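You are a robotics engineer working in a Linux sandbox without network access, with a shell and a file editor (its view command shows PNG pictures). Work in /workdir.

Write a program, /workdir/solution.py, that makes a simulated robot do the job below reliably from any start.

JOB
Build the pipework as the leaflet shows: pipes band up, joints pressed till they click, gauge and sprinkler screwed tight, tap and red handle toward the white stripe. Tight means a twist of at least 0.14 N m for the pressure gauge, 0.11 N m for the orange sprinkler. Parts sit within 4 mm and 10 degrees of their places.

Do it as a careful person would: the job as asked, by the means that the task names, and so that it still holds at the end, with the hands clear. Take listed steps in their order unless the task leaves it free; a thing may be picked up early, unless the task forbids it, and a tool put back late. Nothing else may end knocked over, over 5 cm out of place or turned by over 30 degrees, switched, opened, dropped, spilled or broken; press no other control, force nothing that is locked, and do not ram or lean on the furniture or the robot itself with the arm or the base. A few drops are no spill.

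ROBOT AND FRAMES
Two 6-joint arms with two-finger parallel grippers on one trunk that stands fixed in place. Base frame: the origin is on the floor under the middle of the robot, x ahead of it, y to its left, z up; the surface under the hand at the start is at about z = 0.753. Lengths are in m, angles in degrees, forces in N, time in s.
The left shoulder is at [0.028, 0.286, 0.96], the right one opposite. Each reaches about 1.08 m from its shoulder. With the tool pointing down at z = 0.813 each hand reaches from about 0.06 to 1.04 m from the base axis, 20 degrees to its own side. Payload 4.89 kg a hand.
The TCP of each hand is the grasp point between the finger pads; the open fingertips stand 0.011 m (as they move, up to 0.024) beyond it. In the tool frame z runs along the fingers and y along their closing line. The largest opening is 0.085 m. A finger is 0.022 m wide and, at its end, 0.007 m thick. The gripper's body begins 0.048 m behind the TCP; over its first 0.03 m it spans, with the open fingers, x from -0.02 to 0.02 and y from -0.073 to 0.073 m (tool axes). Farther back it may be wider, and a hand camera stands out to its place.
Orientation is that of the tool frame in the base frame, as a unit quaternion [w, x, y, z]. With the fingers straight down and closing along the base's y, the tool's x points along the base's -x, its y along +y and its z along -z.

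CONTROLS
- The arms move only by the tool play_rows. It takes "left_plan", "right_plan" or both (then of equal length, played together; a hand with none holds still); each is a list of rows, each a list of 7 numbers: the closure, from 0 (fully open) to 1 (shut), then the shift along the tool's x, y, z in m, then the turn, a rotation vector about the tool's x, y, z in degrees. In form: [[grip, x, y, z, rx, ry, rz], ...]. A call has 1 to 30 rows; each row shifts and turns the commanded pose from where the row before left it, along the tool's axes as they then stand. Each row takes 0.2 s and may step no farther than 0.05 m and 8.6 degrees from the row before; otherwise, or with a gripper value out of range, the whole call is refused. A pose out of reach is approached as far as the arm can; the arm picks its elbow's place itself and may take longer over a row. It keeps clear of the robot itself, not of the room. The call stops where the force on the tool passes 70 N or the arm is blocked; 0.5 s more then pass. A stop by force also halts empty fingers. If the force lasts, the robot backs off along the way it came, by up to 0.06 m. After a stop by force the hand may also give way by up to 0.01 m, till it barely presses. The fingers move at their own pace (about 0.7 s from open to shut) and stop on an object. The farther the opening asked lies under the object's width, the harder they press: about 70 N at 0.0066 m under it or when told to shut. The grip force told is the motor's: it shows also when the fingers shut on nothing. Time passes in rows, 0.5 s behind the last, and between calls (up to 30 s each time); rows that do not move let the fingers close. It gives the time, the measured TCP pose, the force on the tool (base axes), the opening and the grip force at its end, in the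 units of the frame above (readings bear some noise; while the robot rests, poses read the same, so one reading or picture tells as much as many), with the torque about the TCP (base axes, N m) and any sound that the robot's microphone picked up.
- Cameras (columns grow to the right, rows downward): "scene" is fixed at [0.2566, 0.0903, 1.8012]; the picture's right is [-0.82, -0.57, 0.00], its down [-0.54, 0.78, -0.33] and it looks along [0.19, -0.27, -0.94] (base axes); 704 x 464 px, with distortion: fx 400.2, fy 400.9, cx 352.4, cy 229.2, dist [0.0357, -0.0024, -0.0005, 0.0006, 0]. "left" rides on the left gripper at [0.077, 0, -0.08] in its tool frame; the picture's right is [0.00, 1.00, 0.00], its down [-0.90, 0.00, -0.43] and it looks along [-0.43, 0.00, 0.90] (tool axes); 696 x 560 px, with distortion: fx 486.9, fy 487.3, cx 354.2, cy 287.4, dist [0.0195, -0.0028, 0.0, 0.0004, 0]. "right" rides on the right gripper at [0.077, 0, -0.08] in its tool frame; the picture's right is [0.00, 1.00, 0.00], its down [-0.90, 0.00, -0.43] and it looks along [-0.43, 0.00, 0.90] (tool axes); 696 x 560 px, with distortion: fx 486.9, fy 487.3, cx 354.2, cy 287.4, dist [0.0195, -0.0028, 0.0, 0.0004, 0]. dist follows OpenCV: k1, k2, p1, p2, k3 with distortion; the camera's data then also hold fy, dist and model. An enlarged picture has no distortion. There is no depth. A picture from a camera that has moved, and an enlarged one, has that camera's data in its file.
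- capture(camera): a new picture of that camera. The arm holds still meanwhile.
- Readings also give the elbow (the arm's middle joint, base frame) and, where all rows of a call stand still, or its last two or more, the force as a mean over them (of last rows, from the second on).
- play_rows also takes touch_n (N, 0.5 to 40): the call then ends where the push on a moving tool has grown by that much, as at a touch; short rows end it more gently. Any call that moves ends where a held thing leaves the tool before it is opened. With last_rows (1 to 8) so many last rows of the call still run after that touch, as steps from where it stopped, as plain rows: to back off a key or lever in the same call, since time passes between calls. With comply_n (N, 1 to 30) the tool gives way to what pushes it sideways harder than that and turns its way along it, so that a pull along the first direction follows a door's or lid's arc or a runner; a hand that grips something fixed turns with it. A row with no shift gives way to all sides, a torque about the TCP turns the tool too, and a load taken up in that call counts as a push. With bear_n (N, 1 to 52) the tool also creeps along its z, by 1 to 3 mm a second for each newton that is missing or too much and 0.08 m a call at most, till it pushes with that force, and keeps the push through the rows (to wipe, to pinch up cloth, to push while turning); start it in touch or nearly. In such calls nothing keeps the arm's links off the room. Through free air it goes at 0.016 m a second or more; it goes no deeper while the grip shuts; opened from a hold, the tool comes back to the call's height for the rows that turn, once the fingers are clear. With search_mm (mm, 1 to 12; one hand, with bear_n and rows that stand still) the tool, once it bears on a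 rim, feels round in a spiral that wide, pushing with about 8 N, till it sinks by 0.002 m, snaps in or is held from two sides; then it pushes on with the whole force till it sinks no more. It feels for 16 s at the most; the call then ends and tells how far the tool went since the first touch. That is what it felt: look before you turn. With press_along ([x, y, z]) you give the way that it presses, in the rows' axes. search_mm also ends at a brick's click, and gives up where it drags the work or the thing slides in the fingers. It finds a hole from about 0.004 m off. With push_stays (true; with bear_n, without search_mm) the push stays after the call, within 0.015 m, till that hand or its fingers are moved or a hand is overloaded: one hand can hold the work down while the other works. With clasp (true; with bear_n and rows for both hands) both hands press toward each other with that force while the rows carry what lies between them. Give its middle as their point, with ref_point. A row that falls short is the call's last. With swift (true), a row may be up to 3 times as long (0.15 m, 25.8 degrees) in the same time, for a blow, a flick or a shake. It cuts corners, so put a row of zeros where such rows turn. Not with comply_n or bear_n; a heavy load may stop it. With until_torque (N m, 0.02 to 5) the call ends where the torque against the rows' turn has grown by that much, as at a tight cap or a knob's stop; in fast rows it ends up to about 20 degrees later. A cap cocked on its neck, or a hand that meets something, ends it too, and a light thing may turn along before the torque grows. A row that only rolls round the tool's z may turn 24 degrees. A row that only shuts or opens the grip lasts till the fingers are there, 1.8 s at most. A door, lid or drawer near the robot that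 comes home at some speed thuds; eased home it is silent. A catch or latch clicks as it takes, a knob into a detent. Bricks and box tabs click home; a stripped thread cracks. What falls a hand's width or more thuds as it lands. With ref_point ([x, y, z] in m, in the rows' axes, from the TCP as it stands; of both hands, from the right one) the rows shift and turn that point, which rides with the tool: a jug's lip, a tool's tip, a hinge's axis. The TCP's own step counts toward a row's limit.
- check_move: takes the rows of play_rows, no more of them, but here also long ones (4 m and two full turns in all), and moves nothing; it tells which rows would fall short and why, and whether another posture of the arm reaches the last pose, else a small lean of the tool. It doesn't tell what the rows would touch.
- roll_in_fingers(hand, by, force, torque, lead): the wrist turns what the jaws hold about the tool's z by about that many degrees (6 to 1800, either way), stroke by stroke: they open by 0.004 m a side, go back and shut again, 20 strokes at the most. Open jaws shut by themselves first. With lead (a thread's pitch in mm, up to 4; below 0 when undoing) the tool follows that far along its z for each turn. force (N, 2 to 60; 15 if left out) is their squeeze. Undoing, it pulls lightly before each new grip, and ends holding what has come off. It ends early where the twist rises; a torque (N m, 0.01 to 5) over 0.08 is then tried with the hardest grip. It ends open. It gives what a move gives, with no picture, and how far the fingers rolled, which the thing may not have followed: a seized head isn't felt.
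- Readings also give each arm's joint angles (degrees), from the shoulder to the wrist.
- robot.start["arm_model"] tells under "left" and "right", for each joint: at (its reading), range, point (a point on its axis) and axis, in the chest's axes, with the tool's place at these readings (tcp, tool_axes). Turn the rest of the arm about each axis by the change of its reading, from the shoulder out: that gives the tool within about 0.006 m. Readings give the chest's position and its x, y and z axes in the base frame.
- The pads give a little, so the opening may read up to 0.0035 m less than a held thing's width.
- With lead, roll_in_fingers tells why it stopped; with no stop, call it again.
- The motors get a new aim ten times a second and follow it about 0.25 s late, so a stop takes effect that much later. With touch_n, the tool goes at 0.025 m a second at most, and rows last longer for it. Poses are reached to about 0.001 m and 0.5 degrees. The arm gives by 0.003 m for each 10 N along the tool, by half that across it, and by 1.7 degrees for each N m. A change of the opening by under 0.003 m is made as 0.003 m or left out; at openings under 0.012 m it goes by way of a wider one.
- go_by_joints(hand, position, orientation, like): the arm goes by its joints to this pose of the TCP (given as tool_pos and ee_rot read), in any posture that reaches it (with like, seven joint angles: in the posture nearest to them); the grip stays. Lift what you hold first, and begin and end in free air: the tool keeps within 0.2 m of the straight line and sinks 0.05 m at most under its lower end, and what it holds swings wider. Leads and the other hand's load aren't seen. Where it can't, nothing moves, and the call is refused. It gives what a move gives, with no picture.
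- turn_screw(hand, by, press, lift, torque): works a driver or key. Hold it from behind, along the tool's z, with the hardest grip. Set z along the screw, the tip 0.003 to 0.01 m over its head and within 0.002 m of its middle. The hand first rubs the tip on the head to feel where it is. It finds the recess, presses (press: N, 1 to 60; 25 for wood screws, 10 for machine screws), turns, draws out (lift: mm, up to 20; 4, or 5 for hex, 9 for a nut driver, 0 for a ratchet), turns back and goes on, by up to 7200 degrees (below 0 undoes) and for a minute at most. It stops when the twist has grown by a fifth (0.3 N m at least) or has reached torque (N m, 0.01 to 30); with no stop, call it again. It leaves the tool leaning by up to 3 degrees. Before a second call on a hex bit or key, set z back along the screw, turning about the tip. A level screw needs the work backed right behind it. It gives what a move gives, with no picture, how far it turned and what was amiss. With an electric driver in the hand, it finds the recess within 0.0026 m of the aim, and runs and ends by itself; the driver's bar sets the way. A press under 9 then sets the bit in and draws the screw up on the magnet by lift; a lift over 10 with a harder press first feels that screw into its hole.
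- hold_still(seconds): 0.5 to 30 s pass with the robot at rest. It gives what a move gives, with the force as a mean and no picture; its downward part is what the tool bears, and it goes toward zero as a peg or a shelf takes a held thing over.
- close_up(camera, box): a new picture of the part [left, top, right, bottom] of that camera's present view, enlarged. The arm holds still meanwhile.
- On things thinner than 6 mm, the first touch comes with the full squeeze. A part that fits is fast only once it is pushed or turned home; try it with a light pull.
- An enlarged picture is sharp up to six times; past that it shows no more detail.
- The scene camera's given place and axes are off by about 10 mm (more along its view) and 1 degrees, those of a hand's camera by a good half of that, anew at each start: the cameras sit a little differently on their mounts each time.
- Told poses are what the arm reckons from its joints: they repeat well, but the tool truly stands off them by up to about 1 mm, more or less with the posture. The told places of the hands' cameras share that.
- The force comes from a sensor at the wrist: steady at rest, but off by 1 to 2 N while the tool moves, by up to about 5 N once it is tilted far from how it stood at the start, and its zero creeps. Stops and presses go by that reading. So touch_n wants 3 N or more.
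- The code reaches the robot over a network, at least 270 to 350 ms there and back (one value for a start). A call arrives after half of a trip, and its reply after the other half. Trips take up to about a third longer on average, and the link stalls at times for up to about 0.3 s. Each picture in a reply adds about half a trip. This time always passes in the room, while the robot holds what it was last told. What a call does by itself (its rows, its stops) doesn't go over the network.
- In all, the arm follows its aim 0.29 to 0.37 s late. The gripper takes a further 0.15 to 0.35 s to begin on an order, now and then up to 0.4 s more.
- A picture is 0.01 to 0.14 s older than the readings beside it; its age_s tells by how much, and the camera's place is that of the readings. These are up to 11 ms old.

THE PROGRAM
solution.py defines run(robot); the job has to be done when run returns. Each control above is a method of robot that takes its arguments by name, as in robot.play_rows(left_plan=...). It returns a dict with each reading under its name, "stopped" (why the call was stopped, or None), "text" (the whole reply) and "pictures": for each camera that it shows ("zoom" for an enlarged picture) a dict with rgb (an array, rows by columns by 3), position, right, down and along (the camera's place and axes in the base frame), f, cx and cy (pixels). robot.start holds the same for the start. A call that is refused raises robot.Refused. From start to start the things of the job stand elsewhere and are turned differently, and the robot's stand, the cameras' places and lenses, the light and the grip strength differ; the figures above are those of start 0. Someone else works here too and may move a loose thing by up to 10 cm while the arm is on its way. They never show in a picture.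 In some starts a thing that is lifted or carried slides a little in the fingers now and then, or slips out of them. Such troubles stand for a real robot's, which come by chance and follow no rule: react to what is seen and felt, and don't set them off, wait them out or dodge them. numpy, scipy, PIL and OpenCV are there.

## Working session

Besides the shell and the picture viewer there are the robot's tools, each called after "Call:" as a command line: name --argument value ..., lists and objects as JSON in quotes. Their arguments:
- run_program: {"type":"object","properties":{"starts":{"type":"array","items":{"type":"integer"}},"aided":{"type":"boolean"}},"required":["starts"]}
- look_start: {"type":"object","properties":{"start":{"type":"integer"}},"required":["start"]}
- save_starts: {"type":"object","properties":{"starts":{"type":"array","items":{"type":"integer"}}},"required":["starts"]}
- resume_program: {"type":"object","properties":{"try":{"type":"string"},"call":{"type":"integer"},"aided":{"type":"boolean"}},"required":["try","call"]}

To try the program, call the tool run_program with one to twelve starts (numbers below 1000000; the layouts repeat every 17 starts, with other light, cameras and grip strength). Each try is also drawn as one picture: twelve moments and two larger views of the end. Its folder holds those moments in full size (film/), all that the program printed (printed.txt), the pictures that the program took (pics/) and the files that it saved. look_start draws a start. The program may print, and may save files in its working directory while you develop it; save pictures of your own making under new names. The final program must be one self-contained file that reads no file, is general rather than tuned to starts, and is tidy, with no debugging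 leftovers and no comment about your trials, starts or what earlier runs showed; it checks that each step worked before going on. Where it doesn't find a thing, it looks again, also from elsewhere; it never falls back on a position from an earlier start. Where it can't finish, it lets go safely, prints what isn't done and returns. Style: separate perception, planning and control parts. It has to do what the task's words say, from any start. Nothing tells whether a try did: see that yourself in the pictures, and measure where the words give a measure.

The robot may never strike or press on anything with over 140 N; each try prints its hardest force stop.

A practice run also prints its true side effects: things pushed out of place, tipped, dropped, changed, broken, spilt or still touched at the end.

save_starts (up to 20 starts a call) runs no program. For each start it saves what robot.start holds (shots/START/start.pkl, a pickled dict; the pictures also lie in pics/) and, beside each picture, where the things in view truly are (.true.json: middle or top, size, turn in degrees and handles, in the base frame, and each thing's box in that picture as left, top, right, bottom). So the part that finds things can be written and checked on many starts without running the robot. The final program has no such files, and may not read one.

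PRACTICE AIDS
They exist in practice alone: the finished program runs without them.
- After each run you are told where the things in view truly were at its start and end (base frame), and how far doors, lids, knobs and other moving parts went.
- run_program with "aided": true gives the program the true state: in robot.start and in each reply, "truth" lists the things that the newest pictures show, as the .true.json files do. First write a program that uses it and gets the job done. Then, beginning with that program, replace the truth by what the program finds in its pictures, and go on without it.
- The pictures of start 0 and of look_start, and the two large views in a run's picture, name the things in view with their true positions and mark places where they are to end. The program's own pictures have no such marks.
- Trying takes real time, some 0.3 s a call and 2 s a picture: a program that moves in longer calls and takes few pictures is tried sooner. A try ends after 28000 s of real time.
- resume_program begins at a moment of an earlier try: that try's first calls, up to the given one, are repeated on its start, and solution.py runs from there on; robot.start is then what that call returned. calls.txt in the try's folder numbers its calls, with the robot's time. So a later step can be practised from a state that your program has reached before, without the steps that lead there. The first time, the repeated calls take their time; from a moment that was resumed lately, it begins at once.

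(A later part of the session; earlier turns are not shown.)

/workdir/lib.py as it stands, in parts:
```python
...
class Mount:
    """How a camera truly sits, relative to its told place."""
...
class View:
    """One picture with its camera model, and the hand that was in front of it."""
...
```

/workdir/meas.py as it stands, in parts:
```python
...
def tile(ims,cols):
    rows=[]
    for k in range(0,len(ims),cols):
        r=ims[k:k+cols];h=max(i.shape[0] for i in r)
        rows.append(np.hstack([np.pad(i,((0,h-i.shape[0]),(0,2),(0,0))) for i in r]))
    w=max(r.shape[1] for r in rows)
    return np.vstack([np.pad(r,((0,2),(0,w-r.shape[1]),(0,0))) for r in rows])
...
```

Call:
run_program --starts '[0,1,2,20,4,5,6,7,8]' --aided true

```text
start 0: the program ran to its end; ended at 91 s after 43 calls; force stops 0; side effects: none; picture: runs/012_start0/film.png
truly, at the start (base frame, m): pipe header middle [0.599, -0.173, 0.784], turned -141.0 degrees; red-banded pipe middle [0.549, 0.084, 0.804], turned -84.0 degrees; white stop valve middle [0.646, -0.379, 0.797], turned -91.0 degrees; yellow-banded pipe middle [0.535, 0.223, 0.794], turned -84.0 degrees; elbow tap middle [0.613, -0.513, 0.817], turned -92.0 degrees; blue-banded pipe middle [0.648, 0.094, 0.799], turned -84.0 degrees; threaded socket middle [0.444, -0.379, 0.772], turned 97.0 degrees; pressure gauge middle [0.576, -0.377, 0.784], turned -91.0 degrees; green-banded pipe middle [0.634, 0.233, 0.819], turned -84.0 degrees; white reducer middle [0.43, -0.41, 0.767], turned 89.0 degrees; thin riser pipe middle [0.641, 0.164, 0.801], turned -84.0 degrees; orange sprinkler middle [0.506, -0.54, 0.782], turned 158.0 degrees; black-banded pipe middle [0.542, 0.153, 0.811], turned -84.0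 degrees; pipe end cap middle [0.501, -0.375, 0.777], turned -91.0 degrees; pipe board middle [0.592, 0.159, 0.766], turned -84.0 degrees; fittings board middle [0.579, -0.447, 0.778], turned -91.0 degrees
truly, at the end (base frame, m): pipe header middle [0.599, -0.173, 0.784], turned -141.0 degrees; red-banded pipe middle [0.549, 0.084, 0.804], turned -84.0 degrees; white stop valve middle [0.646, -0.379, 0.797], turned -91.0 degrees; yellow-banded pipe middle [0.535, 0.223, 0.794], turned -84.0 degrees; elbow tap middle [0.613, -0.513, 0.817], turned -92.0 degrees; blue-banded pipe middle [0.648, 0.094, 0.799], turned -84.0 degrees; threaded socket middle [0.444, -0.379, 0.772], turned 97.0 degrees; pressure gauge middle [0.576, -0.377, 0.784], turned -91.0 degrees; green-banded pipe middle [0.634, 0.233, 0.819], turned -84.0 degrees; white reducer middle [0.43, -0.41, 0.767], turned 89.0 degrees; thin riser pipe middle [0.641, 0.164, 0.801], turned -84.0 degrees; orange sprinkler middle [0.506, -0.54, 0.782], turned 158.0 degrees; black-banded pipe middle [0.542, 0.153, 0.811], turned -84.0 degrees; pipe end cap middle [0.501, -0.375, 0.777], turned -91.0 degrees; fittings board middle [0.579, -0.447, 0.778], turned -91.0 degrees; pipework leaflet middle [0.931, -0.305, 0.885], turned -84.0 degrees

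start 1: the program ran to its end; ended at 87 s after 41 calls; force stops 0; side effects: none; picture: runs/012_start1/film.png
truly, at the start (base frame, m): pipe header middle [0.665, 0.102, 0.778], turned -87.0 degrees; red-banded pipe middle [0.491, 0.332, 0.798], turned -91.0 degrees; white stop valve middle [0.792, -0.094, 0.791], turned -75.0 degrees; yellow-banded pipe middle [0.493, 0.472, 0.788], turned -91.0 degrees; elbow tap middle [0.798, -0.232, 0.811], turned -75.0 degrees; blue-banded pipe middle [0.591, 0.33, 0.793], turned -91.0 degrees; threaded socket middle [0.763, -0.185, 0.773], turned 180.0 degrees; pressure gauge middle [0.724, -0.112, 0.778], turned -75.0 degrees; green-banded pipe middle [0.593, 0.47, 0.813], turned -91.0 degrees; white reducer middle [0.716, -0.277, 0.771], turned 25.0 degrees; thin riser pipe middle [0.592, 0.4, 0.795], turned -91.0 degrees; orange sprinkler middle [0.614, -0.236, 0.762], turned 100.0 degrees; black-banded pipe middle [0.492, 0.402, 0.805], turned -91.0 degrees; pipe end cap middle [0.652, -0.131, 0.771], turned -75.0 degrees; pipe board middle [0.542, 0.401, 0.76], turned -91.0 degrees; fittings board middle [0.747, -0.179, 0.772], turned -75.0 degrees
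truly, at the end (base frame, m): pipe header middle [0.665, 0.102, 0.778], turned -87.0 degrees; red-banded pipe middle [0.491, 0.332, 0.798], turned -91.0 degrees; white stop valve middle [0.792, -0.094, 0.791], turned -75.0 degrees; yellow-banded pipe middle [0.493, 0.472, 0.788], turned -91.0 degrees; elbow tap middle [0.798, -0.232, 0.811], turned -75.0 degrees; blue-banded pipe middle [0.591, 0.33, 0.793], turned -91.0 degrees; threaded socket middle [0.763, -0.185, 0.773], turned 180.0 degrees; pressure gauge middle [0.724, -0.112, 0.778], turned -75.0 degrees; green-banded pipe middle [0.593, 0.47, 0.813], turned -91.0 degrees; white reducer middle [0.716, -0.277, 0.771], turned 25.0 degrees; thin riser pipe middle [0.592, 0.4, 0.795], turned -91.0 degrees; orange sprinkler middle [0.614, -0.236, 0.762], turned 100.0 degrees; black-banded pipe middle [0.492, 0.402, 0.805], turned -91.0 degrees; pipe end cap middle [0.652, -0.131, 0.771], turned -75.0 degrees; fittings board middle [0.747, -0.179, 0.772], turned -75.0 degrees; pipework leaflet middle [1.016, 0.073, 0.879], turned -65.0 degrees

start 2: the program ran to its end; ended at 94 s after 45 calls; force stops 0; side effects: none; picture: runs/012_start2/film.png
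truly, at the start (base frame, m): pipe header middle [0.482, 0.054, 0.787], turned 78.0 degrees; red-banded pipe middle [0.455, 0.28, 0.807], turned -65.0 degrees; white stop valve middle [0.611, -0.171, 0.8], turned -82.0 degrees; yellow-banded pipe middle [0.394, 0.407, 0.797], turned -65.0 degrees; elbow tap middle [0.6, -0.308, 0.821], turned -82.0 degrees; blue-banded pipe middle [0.545, 0.323, 0.802], turned -65.0 degrees; threaded socket middle [0.63, -0.239, 0.786], turned -82.0 degrees; pressure gauge middle [0.541, -0.18, 0.787], turned -82.0 degrees; green-banded pipe middle [0.485, 0.45, 0.822], turned -65.0 degrees; white reducer middle [0.496, -0.244, 0.78], turned 165.0 degrees; thin riser pipe middle [0.515, 0.386, 0.804], turned -65.0 degrees; orange sprinkler middle [0.501, -0.349, 0.785], turned 157.0 degrees; black-banded pipe middle [0.424, 0.343, 0.814], turned -65.0 degrees; pipe end cap middle [0.467, -0.19, 0.78], turned -82.0 degrees; pipe board middle [0.47, 0.365, 0.769], turned -65.0 degrees; fittings board middle [0.555, -0.249, 0.781], turned -82.0 degrees
truly, at the end (base frame, m): pipe header middle [0.482, 0.054, 0.787], turned 78.0 degrees; red-banded pipe middle [0.455, 0.28, 0.807], turned -65.0 degrees; white stop valve middle [0.611, -0.171, 0.8], turned -82.0 degrees; yellow-banded pipe middle [0.394, 0.407, 0.797], turned -65.0 degrees; elbow tap middle [0.6, -0.308, 0.821], turned -82.0 degrees; blue-banded pipe middle [0.545, 0.323, 0.802], turned -65.0 degrees; threaded socket middle [0.63, -0.239, 0.786], turned -82.0 degrees; pressure gauge middle [0.541, -0.18, 0.787], turned -82.0 degrees; green-banded pipe middle [0.485, 0.45, 0.822], turned -65.0 degrees; white reducer middle [0.496, -0.244, 0.78], turned 165.0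 degrees; thin riser pipe middle [0.515, 0.386, 0.804], turned -65.0 degrees; orange sprinkler middle [0.501, -0.349, 0.785], turned 157.0 degrees; black-banded pipe middle [0.424, 0.343, 0.814], turned -65.0 degrees; pipe end cap middle [0.467, -0.19, 0.78], turned -82.0 degrees; fittings board middle [0.555, -0.249, 0.781], turned -82.0 degrees

start 20: the program ran to its end; ended at 94 s after 45 calls; force stops 0; side effects: none; picture: runs/012_start20/film.png
truly, at the start (base frame, m): pipe header middle [0.521, -0.052, 0.773], turned 119.0 degrees; red-banded pipe middle [0.494, 0.168, 0.793], turned -90.0 degrees; white stop valve middle [0.605, -0.295, 0.786], turned -95.0 degrees; yellow-banded pipe middle [0.494, 0.308, 0.783], turned -90.0 degrees; elbow tap middle [0.565, -0.427, 0.807], turned -95.0 degrees; blue-banded pipe middle [0.594, 0.168, 0.788], turned -90.0 degrees; threaded socket middle [0.599, -0.362, 0.768], turned 9.0 degrees; pressure gauge middle [0.535, -0.289, 0.773], turned -95.0 degrees; green-banded pipe middle [0.594, 0.308, 0.808], turned -90.0 degrees; white reducer middle [0.374, -0.331, 0.756], turned 165.0 degrees; thin riser pipe middle [0.594, 0.238, 0.79], turned -90.0 degrees; orange sprinkler middle [0.444, -0.421, 0.771], turned 5.0 degrees; black-banded pipe middle [0.494, 0.238, 0.8], turned -90.0 degrees; pipe end cap middle [0.46, -0.283, 0.766], turned -95.0 degrees; pipe board middle [0.544, 0.238, 0.755], turned -90.0 degrees; fittings board middle [0.534, -0.359, 0.767], turned -95.0 degrees
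truly, at the end (base frame, m): pipe header middle [0.521, -0.052, 0.773], turned 119.0 degrees; red-banded pipe middle [0.494, 0.168, 0.793], turned -90.0 degrees; white stop valve middle [0.605, -0.295, 0.786], turned -95.0 degrees; yellow-banded pipe middle [0.494, 0.308, 0.783], turned -90.0 degrees; elbow tap middle [0.565, -0.427, 0.807], turned -95.0 degrees; blue-banded pipe middle [0.594, 0.168, 0.788], turned -90.0 degrees; threaded socket middle [0.599, -0.362, 0.768], turned 9.0 degrees; pressure gauge middle [0.535, -0.289, 0.773], turned -95.0 degrees; green-banded pipe middle [0.594, 0.308, 0.808], turned -90.0 degrees; white reducer middle [0.374, -0.331, 0.756], turned 165.0 degrees; thin riser pipe middle [0.594, 0.238, 0.79], turned -90.0 degrees; orange sprinkler middle [0.444, -0.421, 0.771], turned 5.0 degrees; black-banded pipe middle [0.494, 0.238, 0.8], turned -90.0 degrees; pipe end cap middle [0.46, -0.283, 0.766], turned -95.0 degrees; fittings board middle [0.534, -0.359, 0.767], turned -95.0 degrees

start 4: the program ran to its end; ended at 96 s after 43 calls; force stops 0; side effects: none; picture: runs/012_start4/film.png
truly, at the start (base frame, m): pipe header middle [0.621, -0.085, 0.786], turned 50.0 degrees; red-banded pipe middle [0.57, 0.151, 0.805], turned -90.0 degrees; white stop valve middle [0.707, -0.322, 0.798], turned -95.0 degrees; yellow-banded pipe middle [0.57, 0.291, 0.795], turned -90.0 degrees; elbow tap middle [0.667, -0.454, 0.819], turned -95.0 degrees; blue-banded pipe middle [0.67, 0.151, 0.8], turned -90.0 degrees; threaded socket middle [0.54, -0.47, 0.781], turned -151.0 degrees; pressure gauge middle [0.637, -0.316, 0.786], turned -95.0 degrees; green-banded pipe middle [0.67, 0.291, 0.82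], turned -90.0 degrees; white reducer middle [0.456, -0.413, 0.768], turned -162.0 degrees; thin riser pipe middle [0.67, 0.221, 0.803], turned -90.0 degrees; orange sprinkler middle [0.503, -0.33, 0.772], turned -108.0 degrees; black-banded pipe middle [0.57, 0.221, 0.813], turned -90.0 degrees; pipe end cap middle [0.563, -0.31, 0.778], turned -95.0 degrees; fittings board middle [0.637, -0.386, 0.779], turned -95.0 degrees; pipe board middle [0.62, 0.221, 0.768], turned -90.0 degrees
truly, at the end (base frame, m): pipe header middle [0.621, -0.085, 0.786], turned 50.0 degrees; red-banded pipe middle [0.57, 0.151, 0.805], turned -90.0 degrees; white stop valve middle [0.707, -0.322, 0.798], turned -95.0 degrees; yellow-banded pipe middle [0.57, 0.291, 0.795], turned -90.0 degrees; elbow tap middle [0.667, -0.454, 0.819], turned -95.0 degrees; blue-banded pipe middle [0.67, 0.151, 0.8], turned -90.0 degrees; threaded socket middle [0.54, -0.47, 0.781], turned -151.0 degrees; pressure gauge middle [0.637, -0.316, 0.786], turned -95.0 degrees; green-banded pipe middle [0.67, 0.291, 0.82], turned -90.0 degrees; white reducer middle [0.456, -0.413, 0.768], turned -162.0 degrees; thin riser pipe middle [0.67, 0.221, 0.803], turned -90.0 degrees; orange sprinkler middle [0.503, -0.33, 0.772], turned -108.0 degrees; black-banded pipe middle [0.57, 0.221, 0.813], turned -90.0 degrees; pipe end cap middle [0.563, -0.31, 0.778], turned -95.0 degrees; fittings board middle [0.637, -0.386, 0.779], turned -95.0 degrees; pipework leaflet middle [0.975, -0.196, 0.887], turned -83.0 degrees

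start 5: the program ran to its end; ended at 92 s after 45 calls; force stops 0; side effects: none; picture: runs/012_start5/film.png
truly, at the start (base frame, m): pipe header middle [0.598, 0.061, 0.79], turned 95.0 degrees; red-banded pipe middle [0.618, 0.3, 0.809], turned -71.0 degrees; white stop valve middle [0.759, -0.157, 0.802], turned -89.0 degrees; yellow-banded pipe middle [0.573, 0.432, 0.799], turned -71.0 degrees; elbow tap middle [0.732, -0.293, 0.823], turned -89.0 degrees; blue-banded pipe middle [0.713, 0.332, 0.804], turned -71.0 degrees; threaded socket middle [0.779, -0.235, 0.784], turned 79.0 degrees; pressure gauge middle [0.689, -0.159, 0.789], turned -89.0 degrees; green-banded pipe middle [0.668, 0.464, 0.824], turned -71.0 degrees; white reducer middle [0.588, -0.225, 0.783], turned -176.0 degrees; thin riser pipe middle [0.691, 0.398, 0.807], turned -71.0 degrees; orange sprinkler middle [0.635, -0.268, 0.787], turned -76.0 degrees; black-banded pipe middle [0.596, 0.366, 0.817], turned -71.0 degrees; pipe end cap middle [0.614, -0.16, 0.782], turned -89.0 degrees; pipe board middle [0.643, 0.382, 0.772], turned -71.0 degrees; fittings board middle [0.695, -0.228, 0.783], turned -89.0 degrees
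truly, at the end (base frame, m): pipe header middle [0.598, 0.061, 0.79], turned 95.0 degrees; red-banded pipe middle [0.618, 0.3, 0.809], turned -71.0 degrees; white stop valve middle [0.759, -0.157, 0.802], turned -89.0 degrees; yellow-banded pipe middle [0.573, 0.432, 0.799], turned -71.0 degrees; elbow tap middle [0.732, -0.293, 0.823], turned -89.0 degrees; blue-banded pipe middle [0.713, 0.332, 0.804], turned -71.0 degrees; threaded socket middle [0.779, -0.235, 0.784], turned 79.0 degrees; pressure gauge middle [0.689, -0.159, 0.789], turned -89.0 degrees; green-banded pipe middle [0.668, 0.464, 0.824], turned -71.0 degrees; white reducer middle [0.588, -0.225, 0.783], turned -176.0 degrees; thin riser pipe middle [0.691, 0.398, 0.807], turned -71.0 degrees; orange sprinkler middle [0.635, -0.268, 0.787], turned -76.0 degrees; black-banded pipe middle [0.596, 0.366, 0.817], turned -71.0 degrees; pipe end cap middle [0.614, -0.16, 0.782], turned -89.0 degrees; fittings board middle [0.695, -0.228, 0.783], turned -89.0 degrees

start 6: the program ran to its end; ended at 96 s after 43 calls; force stops 0; side effects: none; picture: runs/012_start6/film.png
truly, at the start (base frame, m): pipe header middle [0.699, -0.097, 0.786], turned -33.0 degrees; red-banded pipe middle [0.609, 0.164, 0.805], turned -83.0 degrees; white stop valve middle [0.767, -0.318, 0.798], turned -87.0 degrees; yellow-banded pipe middle [0.593, 0.303, 0.795], turned -83.0 degrees; elbow tap middle [0.744, -0.454, 0.819], turned -87.0 degrees; blue-banded pipe middle [0.709, 0.175, 0.8], turned -83.0 degrees; threaded socket middle [0.78, -0.387, 0.784], turned -87.0 degrees; pressure gauge middle [0.696, -0.321, 0.786], turned -87.0 degrees; green-banded pipe middle [0.693, 0.315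, 0.82], turned -83.0 degrees; white reducer middle [0.645, -0.496, 0.779], turned 127.0 degrees; thin riser pipe middle [0.701, 0.245, 0.803], turned -83.0 degrees; orange sprinkler middle [0.569, -0.433, 0.772], turned -171.0 degrees; black-banded pipe middle [0.601, 0.234, 0.813], turned -83.0 degrees; pipe end cap middle [0.622, -0.325, 0.778], turned -87.0 degrees; pipe board middle [0.651, 0.239, 0.768], turned -83.0 degrees; fittings board middle [0.705, -0.391, 0.779], turned -87.0 degrees
truly, at the end (base frame, m): pipe header middle [0.699, -0.097, 0.786], turned -33.0 degrees; red-banded pipe middle [0.609, 0.164, 0.805], turned -83.0 degrees; white stop valve middle [0.767, -0.318, 0.798], turned -87.0 degrees; yellow-banded pipe middle [0.593, 0.303, 0.795], turned -83.0 degrees; elbow tap middle [0.744, -0.454, 0.819], turned -87.0 degrees; blue-banded pipe middle [0.709, 0.175, 0.8], turned -83.0 degrees; threaded socket middle [0.78, -0.387, 0.784], turned -87.0 degrees; pressure gauge middle [0.696, -0.321, 0.786], turned -87.0 degrees; green-banded pipe middle [0.693, 0.315, 0.82], turned -83.0 degrees; white reducer middle [0.645, -0.496, 0.779], turned 127.0 degrees; thin riser pipe middle [0.701, 0.245, 0.803], turned -83.0 degrees; orange sprinkler middle [0.569, -0.433, 0.772], turned -171.0 degrees; black-banded pipe middle [0.601, 0.234, 0.813], turned -83.0 degrees; pipe end cap middle [0.622, -0.325, 0.778], turned -87.0 degrees; fittings board middle [0.705, -0.391, 0.779], turned -87.0 degrees

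start 7: the program ran to its end; ended at 91 s after 43 calls; force stops 0; side effects: none; picture: runs/012_start7/film.png
truly, at the start (base frame, m): pipe header middle [0.667, -0.063, 0.778], turned 142.0 degrees; red-banded pipe middle [0.591, 0.186, 0.798], turned -75.0 degrees; white stop valve middle [0.782, -0.251, 0.791], turned -83.0 degrees; yellow-banded pipe middle [0.554, 0.321, 0.788], turned -75.0 degrees; elbow tap middle [0.769, -0.388, 0.812], turned -83.0 degrees; blue-banded pipe middle [0.688, 0.213, 0.793], turned -75.0 degrees; threaded socket middle [0.8, -0.319, 0.777], turned -83.0 degrees; pressure gauge middle [0.712, -0.259, 0.778], turned -83.0 degrees; green-banded pipe middle [0.651, 0.348, 0.813], turned -75.0 degrees; white reducer middle [0.57, -0.401, 0.761], turned -152.0 degrees; thin riser pipe middle [0.669, 0.28, 0.795], turned -75.0 degrees; orange sprinkler middle [0.583, -0.305, 0.769], turned 18.0 degrees; black-banded pipe middle [0.573, 0.254, 0.805], turned -75.0 degrees; pipe end cap middle [0.638, -0.268, 0.771], turned -83.0 degrees; fittings board middle [0.726, -0.328, 0.772], turned -83.0 degrees; pipe board middle [0.621, 0.267, 0.76], turned -75.0 degrees
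truly, at the end (base frame, m): pipe header middle [0.667, -0.063, 0.778], turned 142.0 degrees; red-banded pipe middle [0.591, 0.186, 0.798], turned -75.0 degrees; white stop valve middle [0.782, -0.251, 0.791], turned -83.0 degrees; yellow-banded pipe middle [0.554, 0.321, 0.788], turned -75.0 degrees; elbow tap middle [0.769, -0.388, 0.812], turned -83.0 degrees; blue-banded pipe middle [0.688, 0.213, 0.793], turned -75.0 degrees; threaded socket middle [0.8, -0.319, 0.777], turned -83.0 degrees; pressure gauge middle [0.712, -0.259, 0.778], turned -83.0 degrees; green-banded pipe middle [0.651, 0.348, 0.813], turned -75.0 degrees; white reducer middle [0.57, -0.401, 0.761], turned -152.0 degrees; thin riser pipe middle [0.669, 0.28, 0.795], turned -75.0 degrees; orange sprinkler middle [0.583, -0.305, 0.769], turned 18.0 degrees; black-banded pipe middle [0.573, 0.254, 0.805], turned -75.0 degrees; pipe end cap middle [0.638, -0.268, 0.771], turned -83.0 degrees; fittings board middle [0.726, -0.328, 0.772], turned -83.0 degrees

start 8: the program ran to its end; ended at 73 s after 37 calls; force stops 0; side effects: none; picture: runs/012_start8/film.png
truly, at the start (base frame, m): pipe header middle [0.678, -0.198, 0.774], turned -46.0 degrees; red-banded pipe middle [0.62, 0.065, 0.793], turned -119.0 degrees; white stop valve middle [0.722, -0.429, 0.786], turned -104.0 degrees; yellow-banded pipe middle [0.687, 0.188, 0.783], turned -119.0 degrees; elbow tap middle [0.66, -0.552, 0.807], turned -104.0 degrees; blue-banded pipe middle [0.708, 0.018, 0.788], turned -119.0 degrees; threaded socket middle [0.721, -0.487, 0.769], turned 97.0 degrees; pressure gauge middle [0.653, -0.411, 0.774], turned -104.0 degrees; green-banded pipe middle [0.775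, 0.141, 0.808], turned -119.0 degrees; white reducer middle [0.658, -0.489, 0.767], turned -123.0 degrees; thin riser pipe middle [0.741, 0.079, 0.791], turned -119.0 degrees; orange sprinkler middle [0.557, -0.496, 0.771], turned -125.0 degrees; black-banded pipe middle [0.653, 0.127, 0.801], turned -119.0 degrees; pipe end cap middle [0.581, -0.393, 0.766], turned -104.0 degrees; pipe board middle [0.697, 0.103, 0.756], turned -119.0 degrees; fittings board middle [0.641, -0.481, 0.767], turned -104.0 degrees
truly, at the end (base frame, m): pipe header middle [0.678, -0.198, 0.774], turned -46.0 degrees; red-banded pipe middle [0.62, 0.065, 0.793], turned -119.0 degrees; white stop valve middle [0.722, -0.429, 0.786], turned -104.0 degrees; yellow-banded pipe middle [0.687, 0.188, 0.783], turned -119.0 degrees; elbow tap middle [0.66, -0.552, 0.807], turned -104.0 degrees; blue-banded pipe middle [0.708, 0.018, 0.788], turned -119.0 degrees; threaded socket middle [0.721, -0.487, 0.769], turned 97.0 degrees; pressure gauge middle [0.653, -0.411, 0.774], turned -104.0 degrees; green-banded pipe middle [0.775, 0.141, 0.808], turned -119.0 degrees; white reducer middle [0.658, -0.489, 0.767], turned -123.0 degrees; thin riser pipe middle [0.741, 0.079, 0.791], turned -119.0 degrees; orange sprinkler middle [0.557, -0.496, 0.771], turned -125.0 degrees; black-banded pipe middle [0.653, 0.127, 0.801], turned -119.0 degrees; pipe end cap middle [0.581, -0.393, 0.766], turned -104.0 degrees; fittings board middle [0.641, -0.481, 0.767], turned -104.0 degrees
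```

Call:
run_program --starts '[9,10,11,12,13,14,15,16]' --aided true

```text
start 9: the program ran to its end; ended at 95 s after 43 calls; force stops 0; side effects: none; picture: runs/013_start9/film.png
truly, at the start (base frame, m): pipe header middle [0.571, 0.139, 0.778], turned -61.0 degrees; red-banded pipe middle [0.452, 0.392, 0.798], turned -75.0 degrees; white stop valve middle [0.701, -0.063, 0.791], turned -78.0 degrees; yellow-banded pipe middle [0.416, 0.527, 0.788], turned -75.0 degrees; elbow tap middle [0.702, -0.201, 0.811], turned -78.0 degrees; blue-banded pipe middle [0.549, 0.417, 0.793], turned -75.0 degrees; threaded socket middle [0.708, -0.128, 0.773], turned -29.0 degrees; pressure gauge middle [0.633, -0.078, 0.778], turned -78.0 degrees; green-banded pipe middle [0.513, 0.553, 0.813], turned -75.0 degrees; white reducer middle [0.597, -0.16, 0.771], turned 45.0 degrees; thin riser pipe middle [0.531, 0.485, 0.795], turned -75.0 degrees; orange sprinkler middle [0.555, -0.246, 0.776], turned 101.0 degrees; black-banded pipe middle [0.434, 0.459, 0.805], turned -75.0 degrees; pipe end cap middle [0.559, -0.094, 0.771], turned -78.0 degrees; pipe board middle [0.483, 0.472, 0.76], turned -75.0 degrees; fittings board middle [0.653, -0.145, 0.771], turned -78.0 degrees
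truly, at the end (base frame, m): pipe header middle [0.571, 0.139, 0.778], turned -61.0 degrees; red-banded pipe middle [0.452, 0.392, 0.798], turned -75.0 degrees; white stop valve middle [0.701, -0.063, 0.791], turned -78.0 degrees; yellow-banded pipe middle [0.416, 0.527, 0.788], turned -75.0 degrees; elbow tap middle [0.702, -0.201, 0.811], turned -78.0 degrees; blue-banded pipe middle [0.549, 0.417, 0.793], turned -75.0 degrees; threaded socket middle [0.708, -0.128, 0.773], turned -29.0 degrees; pressure gauge middle [0.633, -0.078, 0.778], turned -78.0 degrees; green-banded pipe middle [0.513, 0.553, 0.813], turned -75.0 degrees; white reducer middle [0.597, -0.16, 0.771], turned 45.0 degrees; thin riser pipe middle [0.531, 0.485, 0.795], turned -75.0 degrees; orange sprinkler middle [0.555, -0.246, 0.776], turned 101.0 degrees; black-banded pipe middle [0.434, 0.459, 0.805], turned -75.0 degrees; pipe end cap middle [0.559, -0.094, 0.771], turned -78.0 degrees; fittings board middle [0.653, -0.145, 0.771], turned -78.0 degrees; pipework leaflet middle [0.909, 0.155, 0.879], turned -89.0 degrees

start 10: the program ran to its end; ended at 92 s after 43 calls; force stops 0; side effects: none; picture: runs/013_start10/film.png
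truly, at the start (base frame, m): pipe header middle [0.583, 0.145, 0.776], turned 176.0 degrees; red-banded pipe middle [0.432, 0.321, 0.795], turned -78.0 degrees; white stop valve middle [0.664, -0.066, 0.788], turned -78.0 degrees; yellow-banded pipe middle [0.403, 0.458, 0.785], turned -78.0 degrees; elbow tap middle [0.663, -0.204, 0.809], turned -78.0 degrees; blue-banded pipe middle [0.53, 0.342, 0.79], turned -78.0 degrees; threaded socket middle [0.676, -0.12, 0.77], turned -173.0 degrees; pressure gauge middle [0.596, -0.08, 0.775], turned -78.0 degrees; green-banded pipe middle [0.501, 0.479, 0.81], turned -78.0 degrees; white reducer middle [0.63, -0.285, 0.758], turned -7.0 degrees; thin riser pipe middle [0.516, 0.41, 0.793], turned -78.0 degrees; orange sprinkler middle [0.459, -0.217, 0.759], turned 88.0 degrees; black-banded pipe middle [0.418, 0.39, 0.803], turned -78.0 degrees; pipe end cap middle [0.522, -0.095, 0.768], turned -78.0 degrees; pipe board middle [0.467, 0.4, 0.758], turned -78.0 degrees; fittings board middle [0.615, -0.148, 0.769], turned -78.0 degrees
truly, at the end (base frame, m): pipe header middle [0.583, 0.145, 0.776], turned 176.0 degrees; red-banded pipe middle [0.432, 0.321, 0.795], turned -78.0 degrees; white stop valve middle [0.664, -0.066, 0.788], turned -78.0 degrees; yellow-banded pipe middle [0.403, 0.458, 0.785], turned -78.0 degrees; elbow tap middle [0.663, -0.204, 0.809], turned -78.0 degrees; blue-banded pipe middle [0.53, 0.342, 0.79], turned -78.0 degrees; threaded socket middle [0.676, -0.12, 0.77], turned -173.0 degrees; pressure gauge middle [0.596, -0.08, 0.775], turned -78.0 degrees; green-banded pipe middle [0.501, 0.479, 0.81], turned -78.0 degrees; white reducer middle [0.63, -0.285, 0.758], turned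 -7.0 degrees; thin riser pipe middle [0.516, 0.41, 0.793], turned -78.0 degrees; orange sprinkler middle [0.459, -0.217, 0.759], turned 88.0 degrees; black-banded pipe middle [0.418, 0.39, 0.803], turned -78.0 degrees; pipe end cap middle [0.522, -0.095, 0.768], turned -78.0 degrees; fittings board middle [0.615, -0.148, 0.769], turned -78.0 degrees; pipework leaflet middle [0.894, 0.172, 0.877], turned -74.0 degrees

start 11: the program ran to its end; ended at 91 s after 43 calls; force stops 0; side effects: none; picture: runs/013_start11/film.png
truly, at the start (base frame, m): pipe header middle [0.625, 0.101, 0.785], turned 153.0 degrees; red-banded pipe middle [0.511, 0.309, 0.804], turned -71.0 degrees; white stop valve middle [0.716, -0.114, 0.797], turned -78.0 degrees; yellow-banded pipe middle [0.465, 0.441, 0.794], turned -71.0 degrees; elbow tap middle [0.714, -0.252, 0.818], turned -78.0 degrees; blue-banded pipe middle [0.605, 0.342, 0.799], turned -71.0 degrees; threaded socket middle [0.529, -0.219, 0.773], turned 118.0 degrees; pressure gauge middle [0.647, -0.128, 0.785], turned -78.0 degrees; green-banded pipe middle [0.559, 0.474, 0.819], turned -71.0 degrees; white reducer middle [0.588, -0.211, 0.778], turned -144.0 degrees; thin riser pipe middle [0.582, 0.408, 0.802], turned -71.0 degrees; orange sprinkler middle [0.513, -0.287, 0.768], turned -81.0 degrees; black-banded pipe middle [0.488, 0.375, 0.812], turned -71.0 degrees; pipe end cap middle [0.573, -0.144, 0.777], turned -78.0 degrees; pipe board middle [0.535, 0.391, 0.767], turned -71.0 degrees; fittings board middle [0.666, -0.196, 0.778], turned -78.0 degrees
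truly, at the end (base frame, m): pipe header middle [0.625, 0.101, 0.785], turned 153.0 degrees; red-banded pipe middle [0.511, 0.309, 0.804], turned -71.0 degrees; white stop valve middle [0.716, -0.114, 0.797], turned -78.0 degrees; yellow-banded pipe middle [0.465, 0.441, 0.794], turned -71.0 degrees; elbow tap middle [0.714, -0.252, 0.818], turned -78.0 degrees; blue-banded pipe middle [0.605, 0.342, 0.799], turned -71.0 degrees; threaded socket middle [0.529, -0.219, 0.773], turned 118.0 degrees; pressure gauge middle [0.647, -0.128, 0.785], turned -78.0 degrees; green-banded pipe middle [0.559, 0.474, 0.819], turned -71.0 degrees; white reducer middle [0.588, -0.211, 0.778], turned -144.0 degrees; thin riser pipe middle [0.582, 0.408, 0.802], turned -71.0 degrees; orange sprinkler middle [0.513, -0.287, 0.768], turned -81.0 degrees; black-banded pipe middle [0.488, 0.375, 0.812], turned -71.0 degrees; pipe end cap middle [0.573, -0.144, 0.777], turned -78.0 degrees; fittings board middle [0.666, -0.196, 0.778], turned -78.0 degrees

start 12: the program ran to its end; ended at 94 s after 45 calls; force stops 0; side effects: none; picture: runs/013_start12/film.png
truly, at the start (base frame, m): pipe header middle [0.629, 0.03, 0.783], turned 14.0 degrees; red-banded pipe middle [0.49, 0.2, 0.803], turned -75.0 degrees; white stop valve middle [0.723, -0.174, 0.796], turned -80.0 degrees; yellow-banded pipe middle [0.453, 0.335, 0.793], turned -75.0 degrees; elbow tap middle [0.716, -0.312, 0.817], turned -81.0 degrees; blue-banded pipe middle [0.587, 0.227, 0.798], turned -75.0 degrees; threaded socket middle [0.737, -0.257, 0.778], turned -61.0 degrees; pressure gauge middle [0.653, -0.185, 0.783], turned -80.0 degrees; green-banded pipe middle [0.55,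 0.362, 0.818], turned -75.0 degrees; white reducer middle [0.591, -0.335, 0.776], turned 170.0 degrees; thin riser pipe middle [0.568, 0.294, 0.8], turned -75.0 degrees; orange sprinkler middle [0.534, -0.264, 0.77], turned 119.0 degrees; black-banded pipe middle [0.472, 0.268, 0.81], turned -75.0 degrees; pipe end cap middle [0.579, -0.198, 0.776], turned -80.0 degrees; fittings board middle [0.67, -0.254, 0.777], turned -80.0 degrees; pipe board middle [0.52, 0.281, 0.765], turned -75.0 degrees
truly, at the end (base frame, m): pipe header middle [0.629, 0.03, 0.783], turned 14.0 degrees; red-banded pipe middle [0.49, 0.2, 0.803], turned -75.0 degrees; white stop valve middle [0.723, -0.174, 0.796], turned -80.0 degrees; yellow-banded pipe middle [0.453, 0.335, 0.793], turned -75.0 degrees; elbow tap middle [0.716, -0.312, 0.817], turned -81.0 degrees; blue-banded pipe middle [0.587, 0.227, 0.798], turned -75.0 degrees; threaded socket middle [0.737, -0.257, 0.778], turned -61.0 degrees; pressure gauge middle [0.653, -0.185, 0.783], turned -80.0 degrees; green-banded pipe middle [0.55, 0.362, 0.818], turned -75.0 degrees; white reducer middle [0.591, -0.335, 0.776], turned 170.0 degrees; thin riser pipe middle [0.568, 0.294, 0.8], turned -75.0 degrees; orange sprinkler middle [0.534, -0.264, 0.77], turned 119.0 degrees; black-banded pipe middle [0.472, 0.268, 0.81], turned -75.0 degrees; pipe end cap middle [0.579, -0.198, 0.776], turned -80.0 degrees; fittings board middle [0.67, -0.254, 0.777], turned -80.0 degrees

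start 13: the program ran to its end; ended at 79 s after 38 calls; force stops 0; side effects: none; picture: runs/013_start13/film.png
truly, at the start (base frame, m): pipe header middle [0.648, 0.175, 0.786], turned -6.0 degrees; red-banded pipe middle [0.556, 0.335, 0.805], turned -84.0 degrees; white stop valve middle [0.762, -0.044, 0.798], turned -80.0 degrees; yellow-banded pipe middle [0.54, 0.474, 0.795], turned -84.0 degrees; elbow tap middle [0.756, -0.182, 0.819], turned -80.0 degrees; blue-banded pipe middle [0.655, 0.346, 0.8], turned -84.0 degrees; threaded socket middle [0.621, -0.114, 0.781], turned -87.0 degrees; pressure gauge middle [0.693, -0.056, 0.786], turned -80.0 degrees; green-banded pipe middle [0.64, 0.485, 0.82], turned -84.0 degrees; white reducer middle [0.63, -0.198, 0.779], turned -50.0 degrees; thin riser pipe middle [0.647, 0.416, 0.803], turned -84.0 degrees; orange sprinkler middle [0.697, -0.13, 0.783], turned 156.0 degrees; black-banded pipe middle [0.548, 0.405, 0.813], turned -84.0 degrees; pipe end cap middle [0.619, -0.068, 0.778], turned -80.0 degrees; pipe board middle [0.598, 0.41, 0.768], turned -84.0 degrees; fittings board middle [0.71, -0.124, 0.779], turned -80.0 degrees
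truly, at the end (base frame, m): pipe header middle [0.648, 0.175, 0.786], turned -6.0 degrees; red-banded pipe middle [0.556, 0.335, 0.805], turned -84.0 degrees; white stop valve middle [0.762, -0.044, 0.798], turned -80.0 degrees; yellow-banded pipe middle [0.54, 0.474, 0.795], turned -84.0 degrees; elbow tap middle [0.756, -0.182, 0.819], turned -80.0 degrees; blue-banded pipe middle [0.655, 0.346, 0.8], turned -84.0 degrees; threaded socket middle [0.621, -0.114, 0.781], turned -87.0 degrees; pressure gauge middle [0.693, -0.056, 0.786], turned -80.0 degrees; green-banded pipe middle [0.64, 0.485, 0.82], turned -84.0 degrees; white reducer middle [0.63, -0.198, 0.779], turned -50.0 degrees; thin riser pipe middle [0.647, 0.416, 0.803], turned -84.0 degrees; orange sprinkler middle [0.697, -0.13, 0.783], turned 156.0 degrees; black-banded pipe middle [0.548, 0.405, 0.813], turned -84.0 degrees; pipe end cap middle [0.619, -0.068, 0.778], turned -80.0 degrees; fittings board middle [0.71, -0.124, 0.779], turned -80.0 degrees

start 14: the program ran to its end; ended at 93 s after 43 calls; force stops 0; side effects: none; picture: runs/013_start14/film.png
truly, at the start (base frame, m): pipe header middle [0.664, 0.04, 0.789], turned 14.0 degrees; red-banded pipe middle [0.59, 0.26, 0.808], turned -74.0 degrees; white stop valve middle [0.693, -0.114, 0.801], turned -82.0 degrees; yellow-banded pipe middle [0.552, 0.394, 0.798], turned -74.0 degrees; elbow tap middle [0.683, -0.252, 0.822], turned -82.0 degrees; blue-banded pipe middle [0.686, 0.286, 0.803], turned -74.0 degrees; threaded socket middle [0.591, -0.3, 0.783], turned -37.0 degrees; pressure gauge middle [0.624, -0.124, 0.788], turned -82.0 degrees; green-banded pipe middle [0.649, 0.421, 0.823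], turned -74.0 degrees; white reducer middle [0.656, -0.178, 0.782], turned 172.0 degrees; thin riser pipe middle [0.667, 0.354, 0.806], turned -74.0 degrees; orange sprinkler middle [0.478, -0.29, 0.772], turned 100.0 degrees; black-banded pipe middle [0.571, 0.327, 0.816], turned -74.0 degrees; pipe end cap middle [0.549, -0.134, 0.781], turned -82.0 degrees; fittings board middle [0.638, -0.192, 0.782], turned -82.0 degrees; pipe board middle [0.619, 0.34, 0.771], turned -74.0 degrees
truly, at the end (base frame, m): pipe header middle [0.664, 0.04, 0.789], turned 14.0 degrees; red-banded pipe middle [0.59, 0.26, 0.808], turned -74.0 degrees; white stop valve middle [0.693, -0.114, 0.801], turned -82.0 degrees; yellow-banded pipe middle [0.552, 0.394, 0.798], turned -74.0 degrees; elbow tap middle [0.683, -0.252, 0.822], turned -82.0 degrees; blue-banded pipe middle [0.686, 0.286, 0.803], turned -74.0 degrees; threaded socket middle [0.591, -0.3, 0.783], turned -37.0 degrees; pressure gauge middle [0.624, -0.124, 0.788], turned -82.0 degrees; green-banded pipe middle [0.649, 0.421, 0.823], turned -74.0 degrees; white reducer middle [0.656, -0.178, 0.782], turned 172.0 degrees; thin riser pipe middle [0.667, 0.354, 0.806], turned -74.0 degrees; orange sprinkler middle [0.478, -0.29, 0.772], turned 100.0 degrees; black-banded pipe middle [0.571, 0.327, 0.816], turned -74.0 degrees; pipe end cap middle [0.549, -0.134, 0.781], turned -82.0 degrees; fittings board middle [0.638, -0.192, 0.782], turned -82.0 degrees; pipework leaflet middle [1.001, -0.011, 0.89], turned -93.0 degrees

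start 15: the program ran to its end; ended at 94 s after 43 calls; force stops 0; side effects: none; picture: runs/013_start15/film.png
truly, at the start (base frame, m): pipe header middle [0.607, 0.129, 0.786], turned 172.0 degrees; red-banded pipe middle [0.53, 0.357, 0.806], turned -57.0 degrees; white stop valve middle [0.728, -0.058, 0.799], turned -76.0 degrees; yellow-banded pipe middle [0.454, 0.474, 0.796], turned -57.0 degrees; elbow tap middle [0.732, -0.196, 0.819], turned -76.0 degrees; blue-banded pipe middle [0.614, 0.412, 0.801], turned -57.0 degrees; threaded socket middle [0.759, -0.111, 0.781], turned 103.0 degrees; pressure gauge middle [0.659, -0.075, 0.786], turned -76.0 degrees; green-banded pipe middle [0.538, 0.529, 0.821], turned -57.0 degrees; white reducer middle [0.716, -0.118, 0.779], turned -79.0 degrees; thin riser pipe middle [0.576, 0.47, 0.803], turned -57.0 degrees; orange sprinkler middle [0.503, -0.144, 0.769], turned -65.0 degrees; black-banded pipe middle [0.492, 0.416, 0.813], turned -57.0 degrees; pipe end cap middle [0.587, -0.093, 0.779], turned -76.0 degrees; pipe board middle [0.534, 0.443, 0.768], turned -57.0 degrees; fittings board middle [0.681, -0.141, 0.78], turned -76.0 degrees
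truly, at the end (base frame, m): pipe header middle [0.607, 0.129, 0.786], turned 172.0 degrees; red-banded pipe middle [0.53, 0.357, 0.806], turned -57.0 degrees; white stop valve middle [0.728, -0.058, 0.799], turned -76.0 degrees; yellow-banded pipe middle [0.454, 0.474, 0.796], turned -57.0 degrees; elbow tap middle [0.732, -0.196, 0.819], turned -76.0 degrees; blue-banded pipe middle [0.614, 0.412, 0.801], turned -57.0 degrees; threaded socket middle [0.759, -0.111, 0.781], turned 103.0 degrees; pressure gauge middle [0.659, -0.075, 0.786], turned -76.0 degrees; green-banded pipe middle [0.538, 0.529, 0.821], turned -57.0 degrees; white reducer middle [0.716, -0.118, 0.779], turned -79.0 degrees; thin riser pipe middle [0.576, 0.47, 0.803], turned -57.0 degrees; orange sprinkler middle [0.503, -0.144, 0.769], turned -65.0 degrees; black-banded pipe middle [0.492, 0.416, 0.813], turned -57.0 degrees; pipe end cap middle [0.587, -0.093, 0.779], turned -76.0 degrees; fittings board middle [0.681, -0.141, 0.78], turned -76.0 degrees; pipework leaflet middle [0.968, 0.112, 0.887], turned -60.0 degrees

start 16: the program ran to its end; ended at 92 s after 43 calls; force stops 0; side effects: none; picture: runs/013_start16/film.png
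truly, at the start (base frame, m): pipe header middle [0.646, 0.101, 0.78], turned -138.0 degrees; red-banded pipe middle [0.506, 0.333, 0.8], turned -94.0 degrees; white stop valve middle [0.721, -0.161, 0.793], turned -86.0 degrees; yellow-banded pipe middle [0.515, 0.473, 0.79], turned -94.0 degrees; elbow tap middle [0.702, -0.298, 0.813], turned -86.0 degrees; blue-banded pipe middle [0.606, 0.326, 0.795], turned -94.0 degrees; threaded socket middle [0.522, -0.206, 0.764], turned 10.0 degrees; pressure gauge middle [0.651, -0.166, 0.78], turned -86.0 degrees; green-banded pipe middle [0.615, 0.466, 0.815], turned -94.0 degrees; white reducer middle [0.483, -0.3, 0.763], turned 150.0 degrees; thin riser pipe middle [0.611, 0.396, 0.797], turned -94.0 degrees; orange sprinkler middle [0.662, -0.227, 0.778], turned 150.0 degrees; black-banded pipe middle [0.511, 0.403, 0.807], turned -94.0 degrees; pipe end cap middle [0.576, -0.172, 0.773], turned -86.0 degrees; fittings board middle [0.661, -0.236, 0.773], turned -86.0 degrees; pipe board middle [0.561, 0.4, 0.762], turned -94.0 degrees
truly, at the end (base frame, m): pipe header middle [0.646, 0.101, 0.78], turned -138.0 degrees; red-banded pipe middle [0.506, 0.333, 0.8], turned -94.0 degrees; white stop valve middle [0.721, -0.161, 0.793], turned -86.0 degrees; yellow-banded pipe middle [0.515, 0.473, 0.79], turned -94.0 degrees; elbow tap middle [0.702, -0.298, 0.813], turned -86.0 degrees; blue-banded pipe middle [0.606, 0.326, 0.795], turned -94.0 degrees; threaded socket middle [0.522, -0.206, 0.764], turned 10.0 degrees; pressure gauge middle [0.651, -0.166, 0.78], turned -86.0 degrees; green-banded pipe middle [0.615, 0.466, 0.815], turned -94.0 degrees; white reducer middle [0.483, -0.3, 0.763], turned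 150.0 degrees; thin riser pipe middle [0.611, 0.396, 0.797], turned -94.0 degrees; orange sprinkler middle [0.662, -0.227, 0.778], turned 150.0 degrees; black-banded pipe middle [0.511, 0.403, 0.807], turned -94.0 degrees; pipe end cap middle [0.576, -0.172, 0.773], turned -86.0 degrees; fittings board middle [0.661, -0.236, 0.773], turned -86.0 degrees
```

```bash
cd /workdir && for d in runs/012_* runs/013_*; do echo $d; cat $d/log.txt; done; du -sh runs; df -h . | tail -1
```

```text
runs/012_start0
[0.6412 0.1462 1.0143] [ 0.4968 -0.33    1.0294]
left survey no ik
left cal no ik
right survey no ik
runs/012_start1
[0.571  0.3637 1.1043] [ 0.5524 -0.0952  1.0777]
left survey no ik
right survey no ik
right cal no ik
right fit no ik
runs/012_start2
[0.5445 0.3794 1.0397] [ 0.6014 -0.1245  1.0321]
left survey no ik
right survey no ik
runs/012_start20
[0.5651 0.1797 1.0296] [ 0.6631 -0.306   1.0175]
left survey no ik
right survey no ik
runs/012_start4
[0.546  0.1273 1.0565] [ 0.6349 -0.4779  1.0363]
left survey no ik
left cal no ik
right survey no ik
runs/012_start5
[0.6028 0.3655 1.088 ] [ 0.545  -0.1319  1.0801]
left survey no ik
right survey no ik
runs/012_start6
[0.5286 0.1859 1.0751] [ 0.637  -0.4428  1.0892]
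left survey no ik
left cal no ik
right survey no ik
runs/012_start7
[0.5363 0.1639 1.1088] [ 0.65   -0.2568  1.0007]
left survey no ik
left cal no ik
right survey no ik
runs/012_start8
[0.6327 0.1588 1.0598] [ 0.4931 -0.3928  1.098 ]
left survey no ik
left cal no ik
left cal no ik
left cal no ik
left pipes no ik
right survey no ik
runs/013_start10
[0.5232 0.3074 1.0533] [ 0.5559 -0.0713  1.0537]
left survey no ik
right survey no ik
right cal no ik
runs/013_start11
[0.4984 0.2552 1.0973] [ 0.5555 -0.0765  1.1086]
left survey no ik
right survey no ik
right cal no ik
runs/013_start12
[0.7027 0.3252 1.025 ] [ 0.6245 -0.2937  1.0562]
left survey no ik
right survey no ik
runs/013_start13
[0.4848 0.3784 1.053 ] [ 0.5572 -0.0652  1.0429]
left survey no ik
right survey no ik
right cal no ik
right cal no ik
right cal no ik
runs/013_start14
[0.5631 0.2535 1.069 ] [ 0.5526 -0.2401  1.0179]
left survey no ik
right survey no ik
right cal no ik
runs/013_start15
[0.5996 0.4216 1.0161] [ 0.5582 -0.047   1.0973]
left survey no ik
right survey no ik
right cal no ik
runs/013_start16
[0.6351 0.46   1.0831] [ 0.618  -0.1429  1.0696]
left survey no ik
right survey no ik
right cal no ik
runs/013_start9
[0.5438 0.4272 1.0384] [ 0.5603 -0.0174  1.012 ]
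left survey no ik
right survey no ik
right cal no ik
1.3G	runs
/dev/vda        252G  2.7G   79G   4% /
```

```bash
cd /workdir && cat > data.py <<'EOF'
from meas import *
import glob
STARTS=[0,1,2,20,4,5,6,7,8,9,10,11,12,13,14,15,16]
def load(s):
    d=glob.glob(f'/workdir/runs/01[23]_start{s}')[0]
    LOG,T,start=pickle.load(open(d+'/log.pkl','rb'))
    M={'left':Mount(),'right':Mount()}
    V=[]
    for e in LOG:
        v=View(e['pic'],M[e['side']],e['tool'],e['w']);v.tag=e['tag'];v.side=e['side'];V.append(v)
    return V,T,start
EOF
python3 -c "
from data import *
V,T,st=load(5)
for k,t in T.items(): print(t)
print([ (v.side,v.tag) for v in V])
cv2.imwrite('v/a.png',tile([cv2.resize(v.rgb[...,::-1],None,fx=.45,fy=.45,interpolation=cv2.INTER_AREA) for v in V],6))
"
```

```text
{'name': 'pipe header', 'centre': [0.598, 0.061, 0.79], 'size': [0.3, 0.11, 0.063], 'yaw': 95.0, 'tilt': 0, 'foot_top_z': [0.758, 0.821]}
{'name': 'red-banded pipe', 'centre': [0.618, 0.3, 0.809], 'size': [0.022, 0.021, 0.08], 'yaw': -71.0, 'tilt': 0, 'foot_top_z': [0.769, 0.849]}
{'name': 'white stop valve', 'centre': [0.759, -0.157, 0.802], 'size': [0.036, 0.055, 0.062], 'yaw': -89.0, 'tilt': 0, 'foot_top_z': [0.771, 0.833]}
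{'name': 'yellow-banded pipe', 'centre': [0.573, 0.432, 0.799], 'size': [0.022, 0.021, 0.06], 'yaw': -71.0, 'tilt': 0, 'foot_top_z': [0.769, 0.829]}
{'name': 'elbow tap', 'centre': [0.732, -0.293, 0.823], 'size': [0.03, 0.126, 0.081], 'yaw': -89.0, 'tilt': 1, 'foot_top_z': [0.781, 0.864]}
{'name': 'blue-banded pipe', 'centre': [0.713, 0.332, 0.804], 'size': [0.022, 0.021, 0.07], 'yaw': -71.0, 'tilt': 0, 'foot_top_z': [0.769, 0.839]}
{'name': 'threaded socket', 'centre': [0.779, -0.235, 0.784], 'size': [0.031, 0.03, 0.038], 'yaw': 79.0, 'tilt': 90, 'foot_top_z': [0.769, 0.799]}
{'name': 'pressure gauge', 'centre': [0.689, -0.159, 0.789], 'size': [0.045, 0.044, 0.039], 'yaw': -89.0, 'tilt': 0, 'foot_top_z': [0.77, 0.809]}
{'name': 'green-banded pipe', 'centre': [0.668, 0.464, 0.824], 'size': [0.022, 0.021, 0.11], 'yaw': -71.0, 'tilt': 0, 'foot_top_z': [0.769, 0.879]}
{'name': 'white reducer', 'centre': [0.588, -0.225, 0.783], 'size': [0.029, 0.028, 0.044], 'yaw': -176.0, 'tilt': 97, 'foot_top_z': [0.766, 0.799]}
{'name': 'thin riser pipe', 'centre': [0.691, 0.398, 0.807], 'size': [0.016, 0.016, 0.075], 'yaw': -71.0, 'tilt': 0, 'foot_top_z': [0.769, 0.844]}
{'name': 'orange sprinkler', 'centre': [0.635, -0.268, 0.787], 'size': [0.03, 0.03, 0.036], 'yaw': -76.0, 'tilt': 0, 'foot_top_z': [0.769, 0.805]}
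{'name': 'black-banded pipe', 'centre': [0.596, 0.366, 0.817], 'size': [0.022, 0.021, 0.095], 'yaw': -71.0, 'tilt': 0, 'foot_top_z': [0.769, 0.864]}
{'name': 'pipe end cap', 'centre': [0.614, -0.16, 0.782], 'size': [0.029, 0.028, 0.026], 'yaw': -89.0, 'tilt': 0, 'foot_top_z': [0.769, 0.795]}
{'name': 'pipe board', 'centre': [0.643, 0.382, 0.772], 'size': [0.22, 0.18, 0.027], 'yaw': -71.0, 'tilt': 0, 'foot_top_z': [0.758, 0.785]}
{'name': 'fittings board', 'centre': [0.695, -0.228, 0.783], 'size': [0.22, 0.24, 0.05], 'yaw': -89.0, 'tilt': 0, 'foot_top_z': [0.758, 0.808]}
{'name': 'pipework leaflet', 'centre': [1.035, 0.106, 0.891], 'size': [0.42, 0.193, 0.265], 'yaw': -98.0, 'tilt': 0, 'foot_top_z': [0.758, 1.023]}
[('left', 'survey'), ('left', 'survey'), ('left', 'cal'), ('left', 'cal'), ('left', 'cal'), ('left', 'cal'), ('left', 'pipes'), ('left', 'pipes'), ('left', 'pipes'), ('left', 'pads'), ('left', 'pads'), ('right', 'survey'), ('right', 'survey'), ('right', 'cal'), ('right', 'cal'), ('right', 'cal'), ('right', 'cal'), ('right', 'fit'), ('right', 'fit'), ('right', 'fit'), ('right', 'fit')]
```

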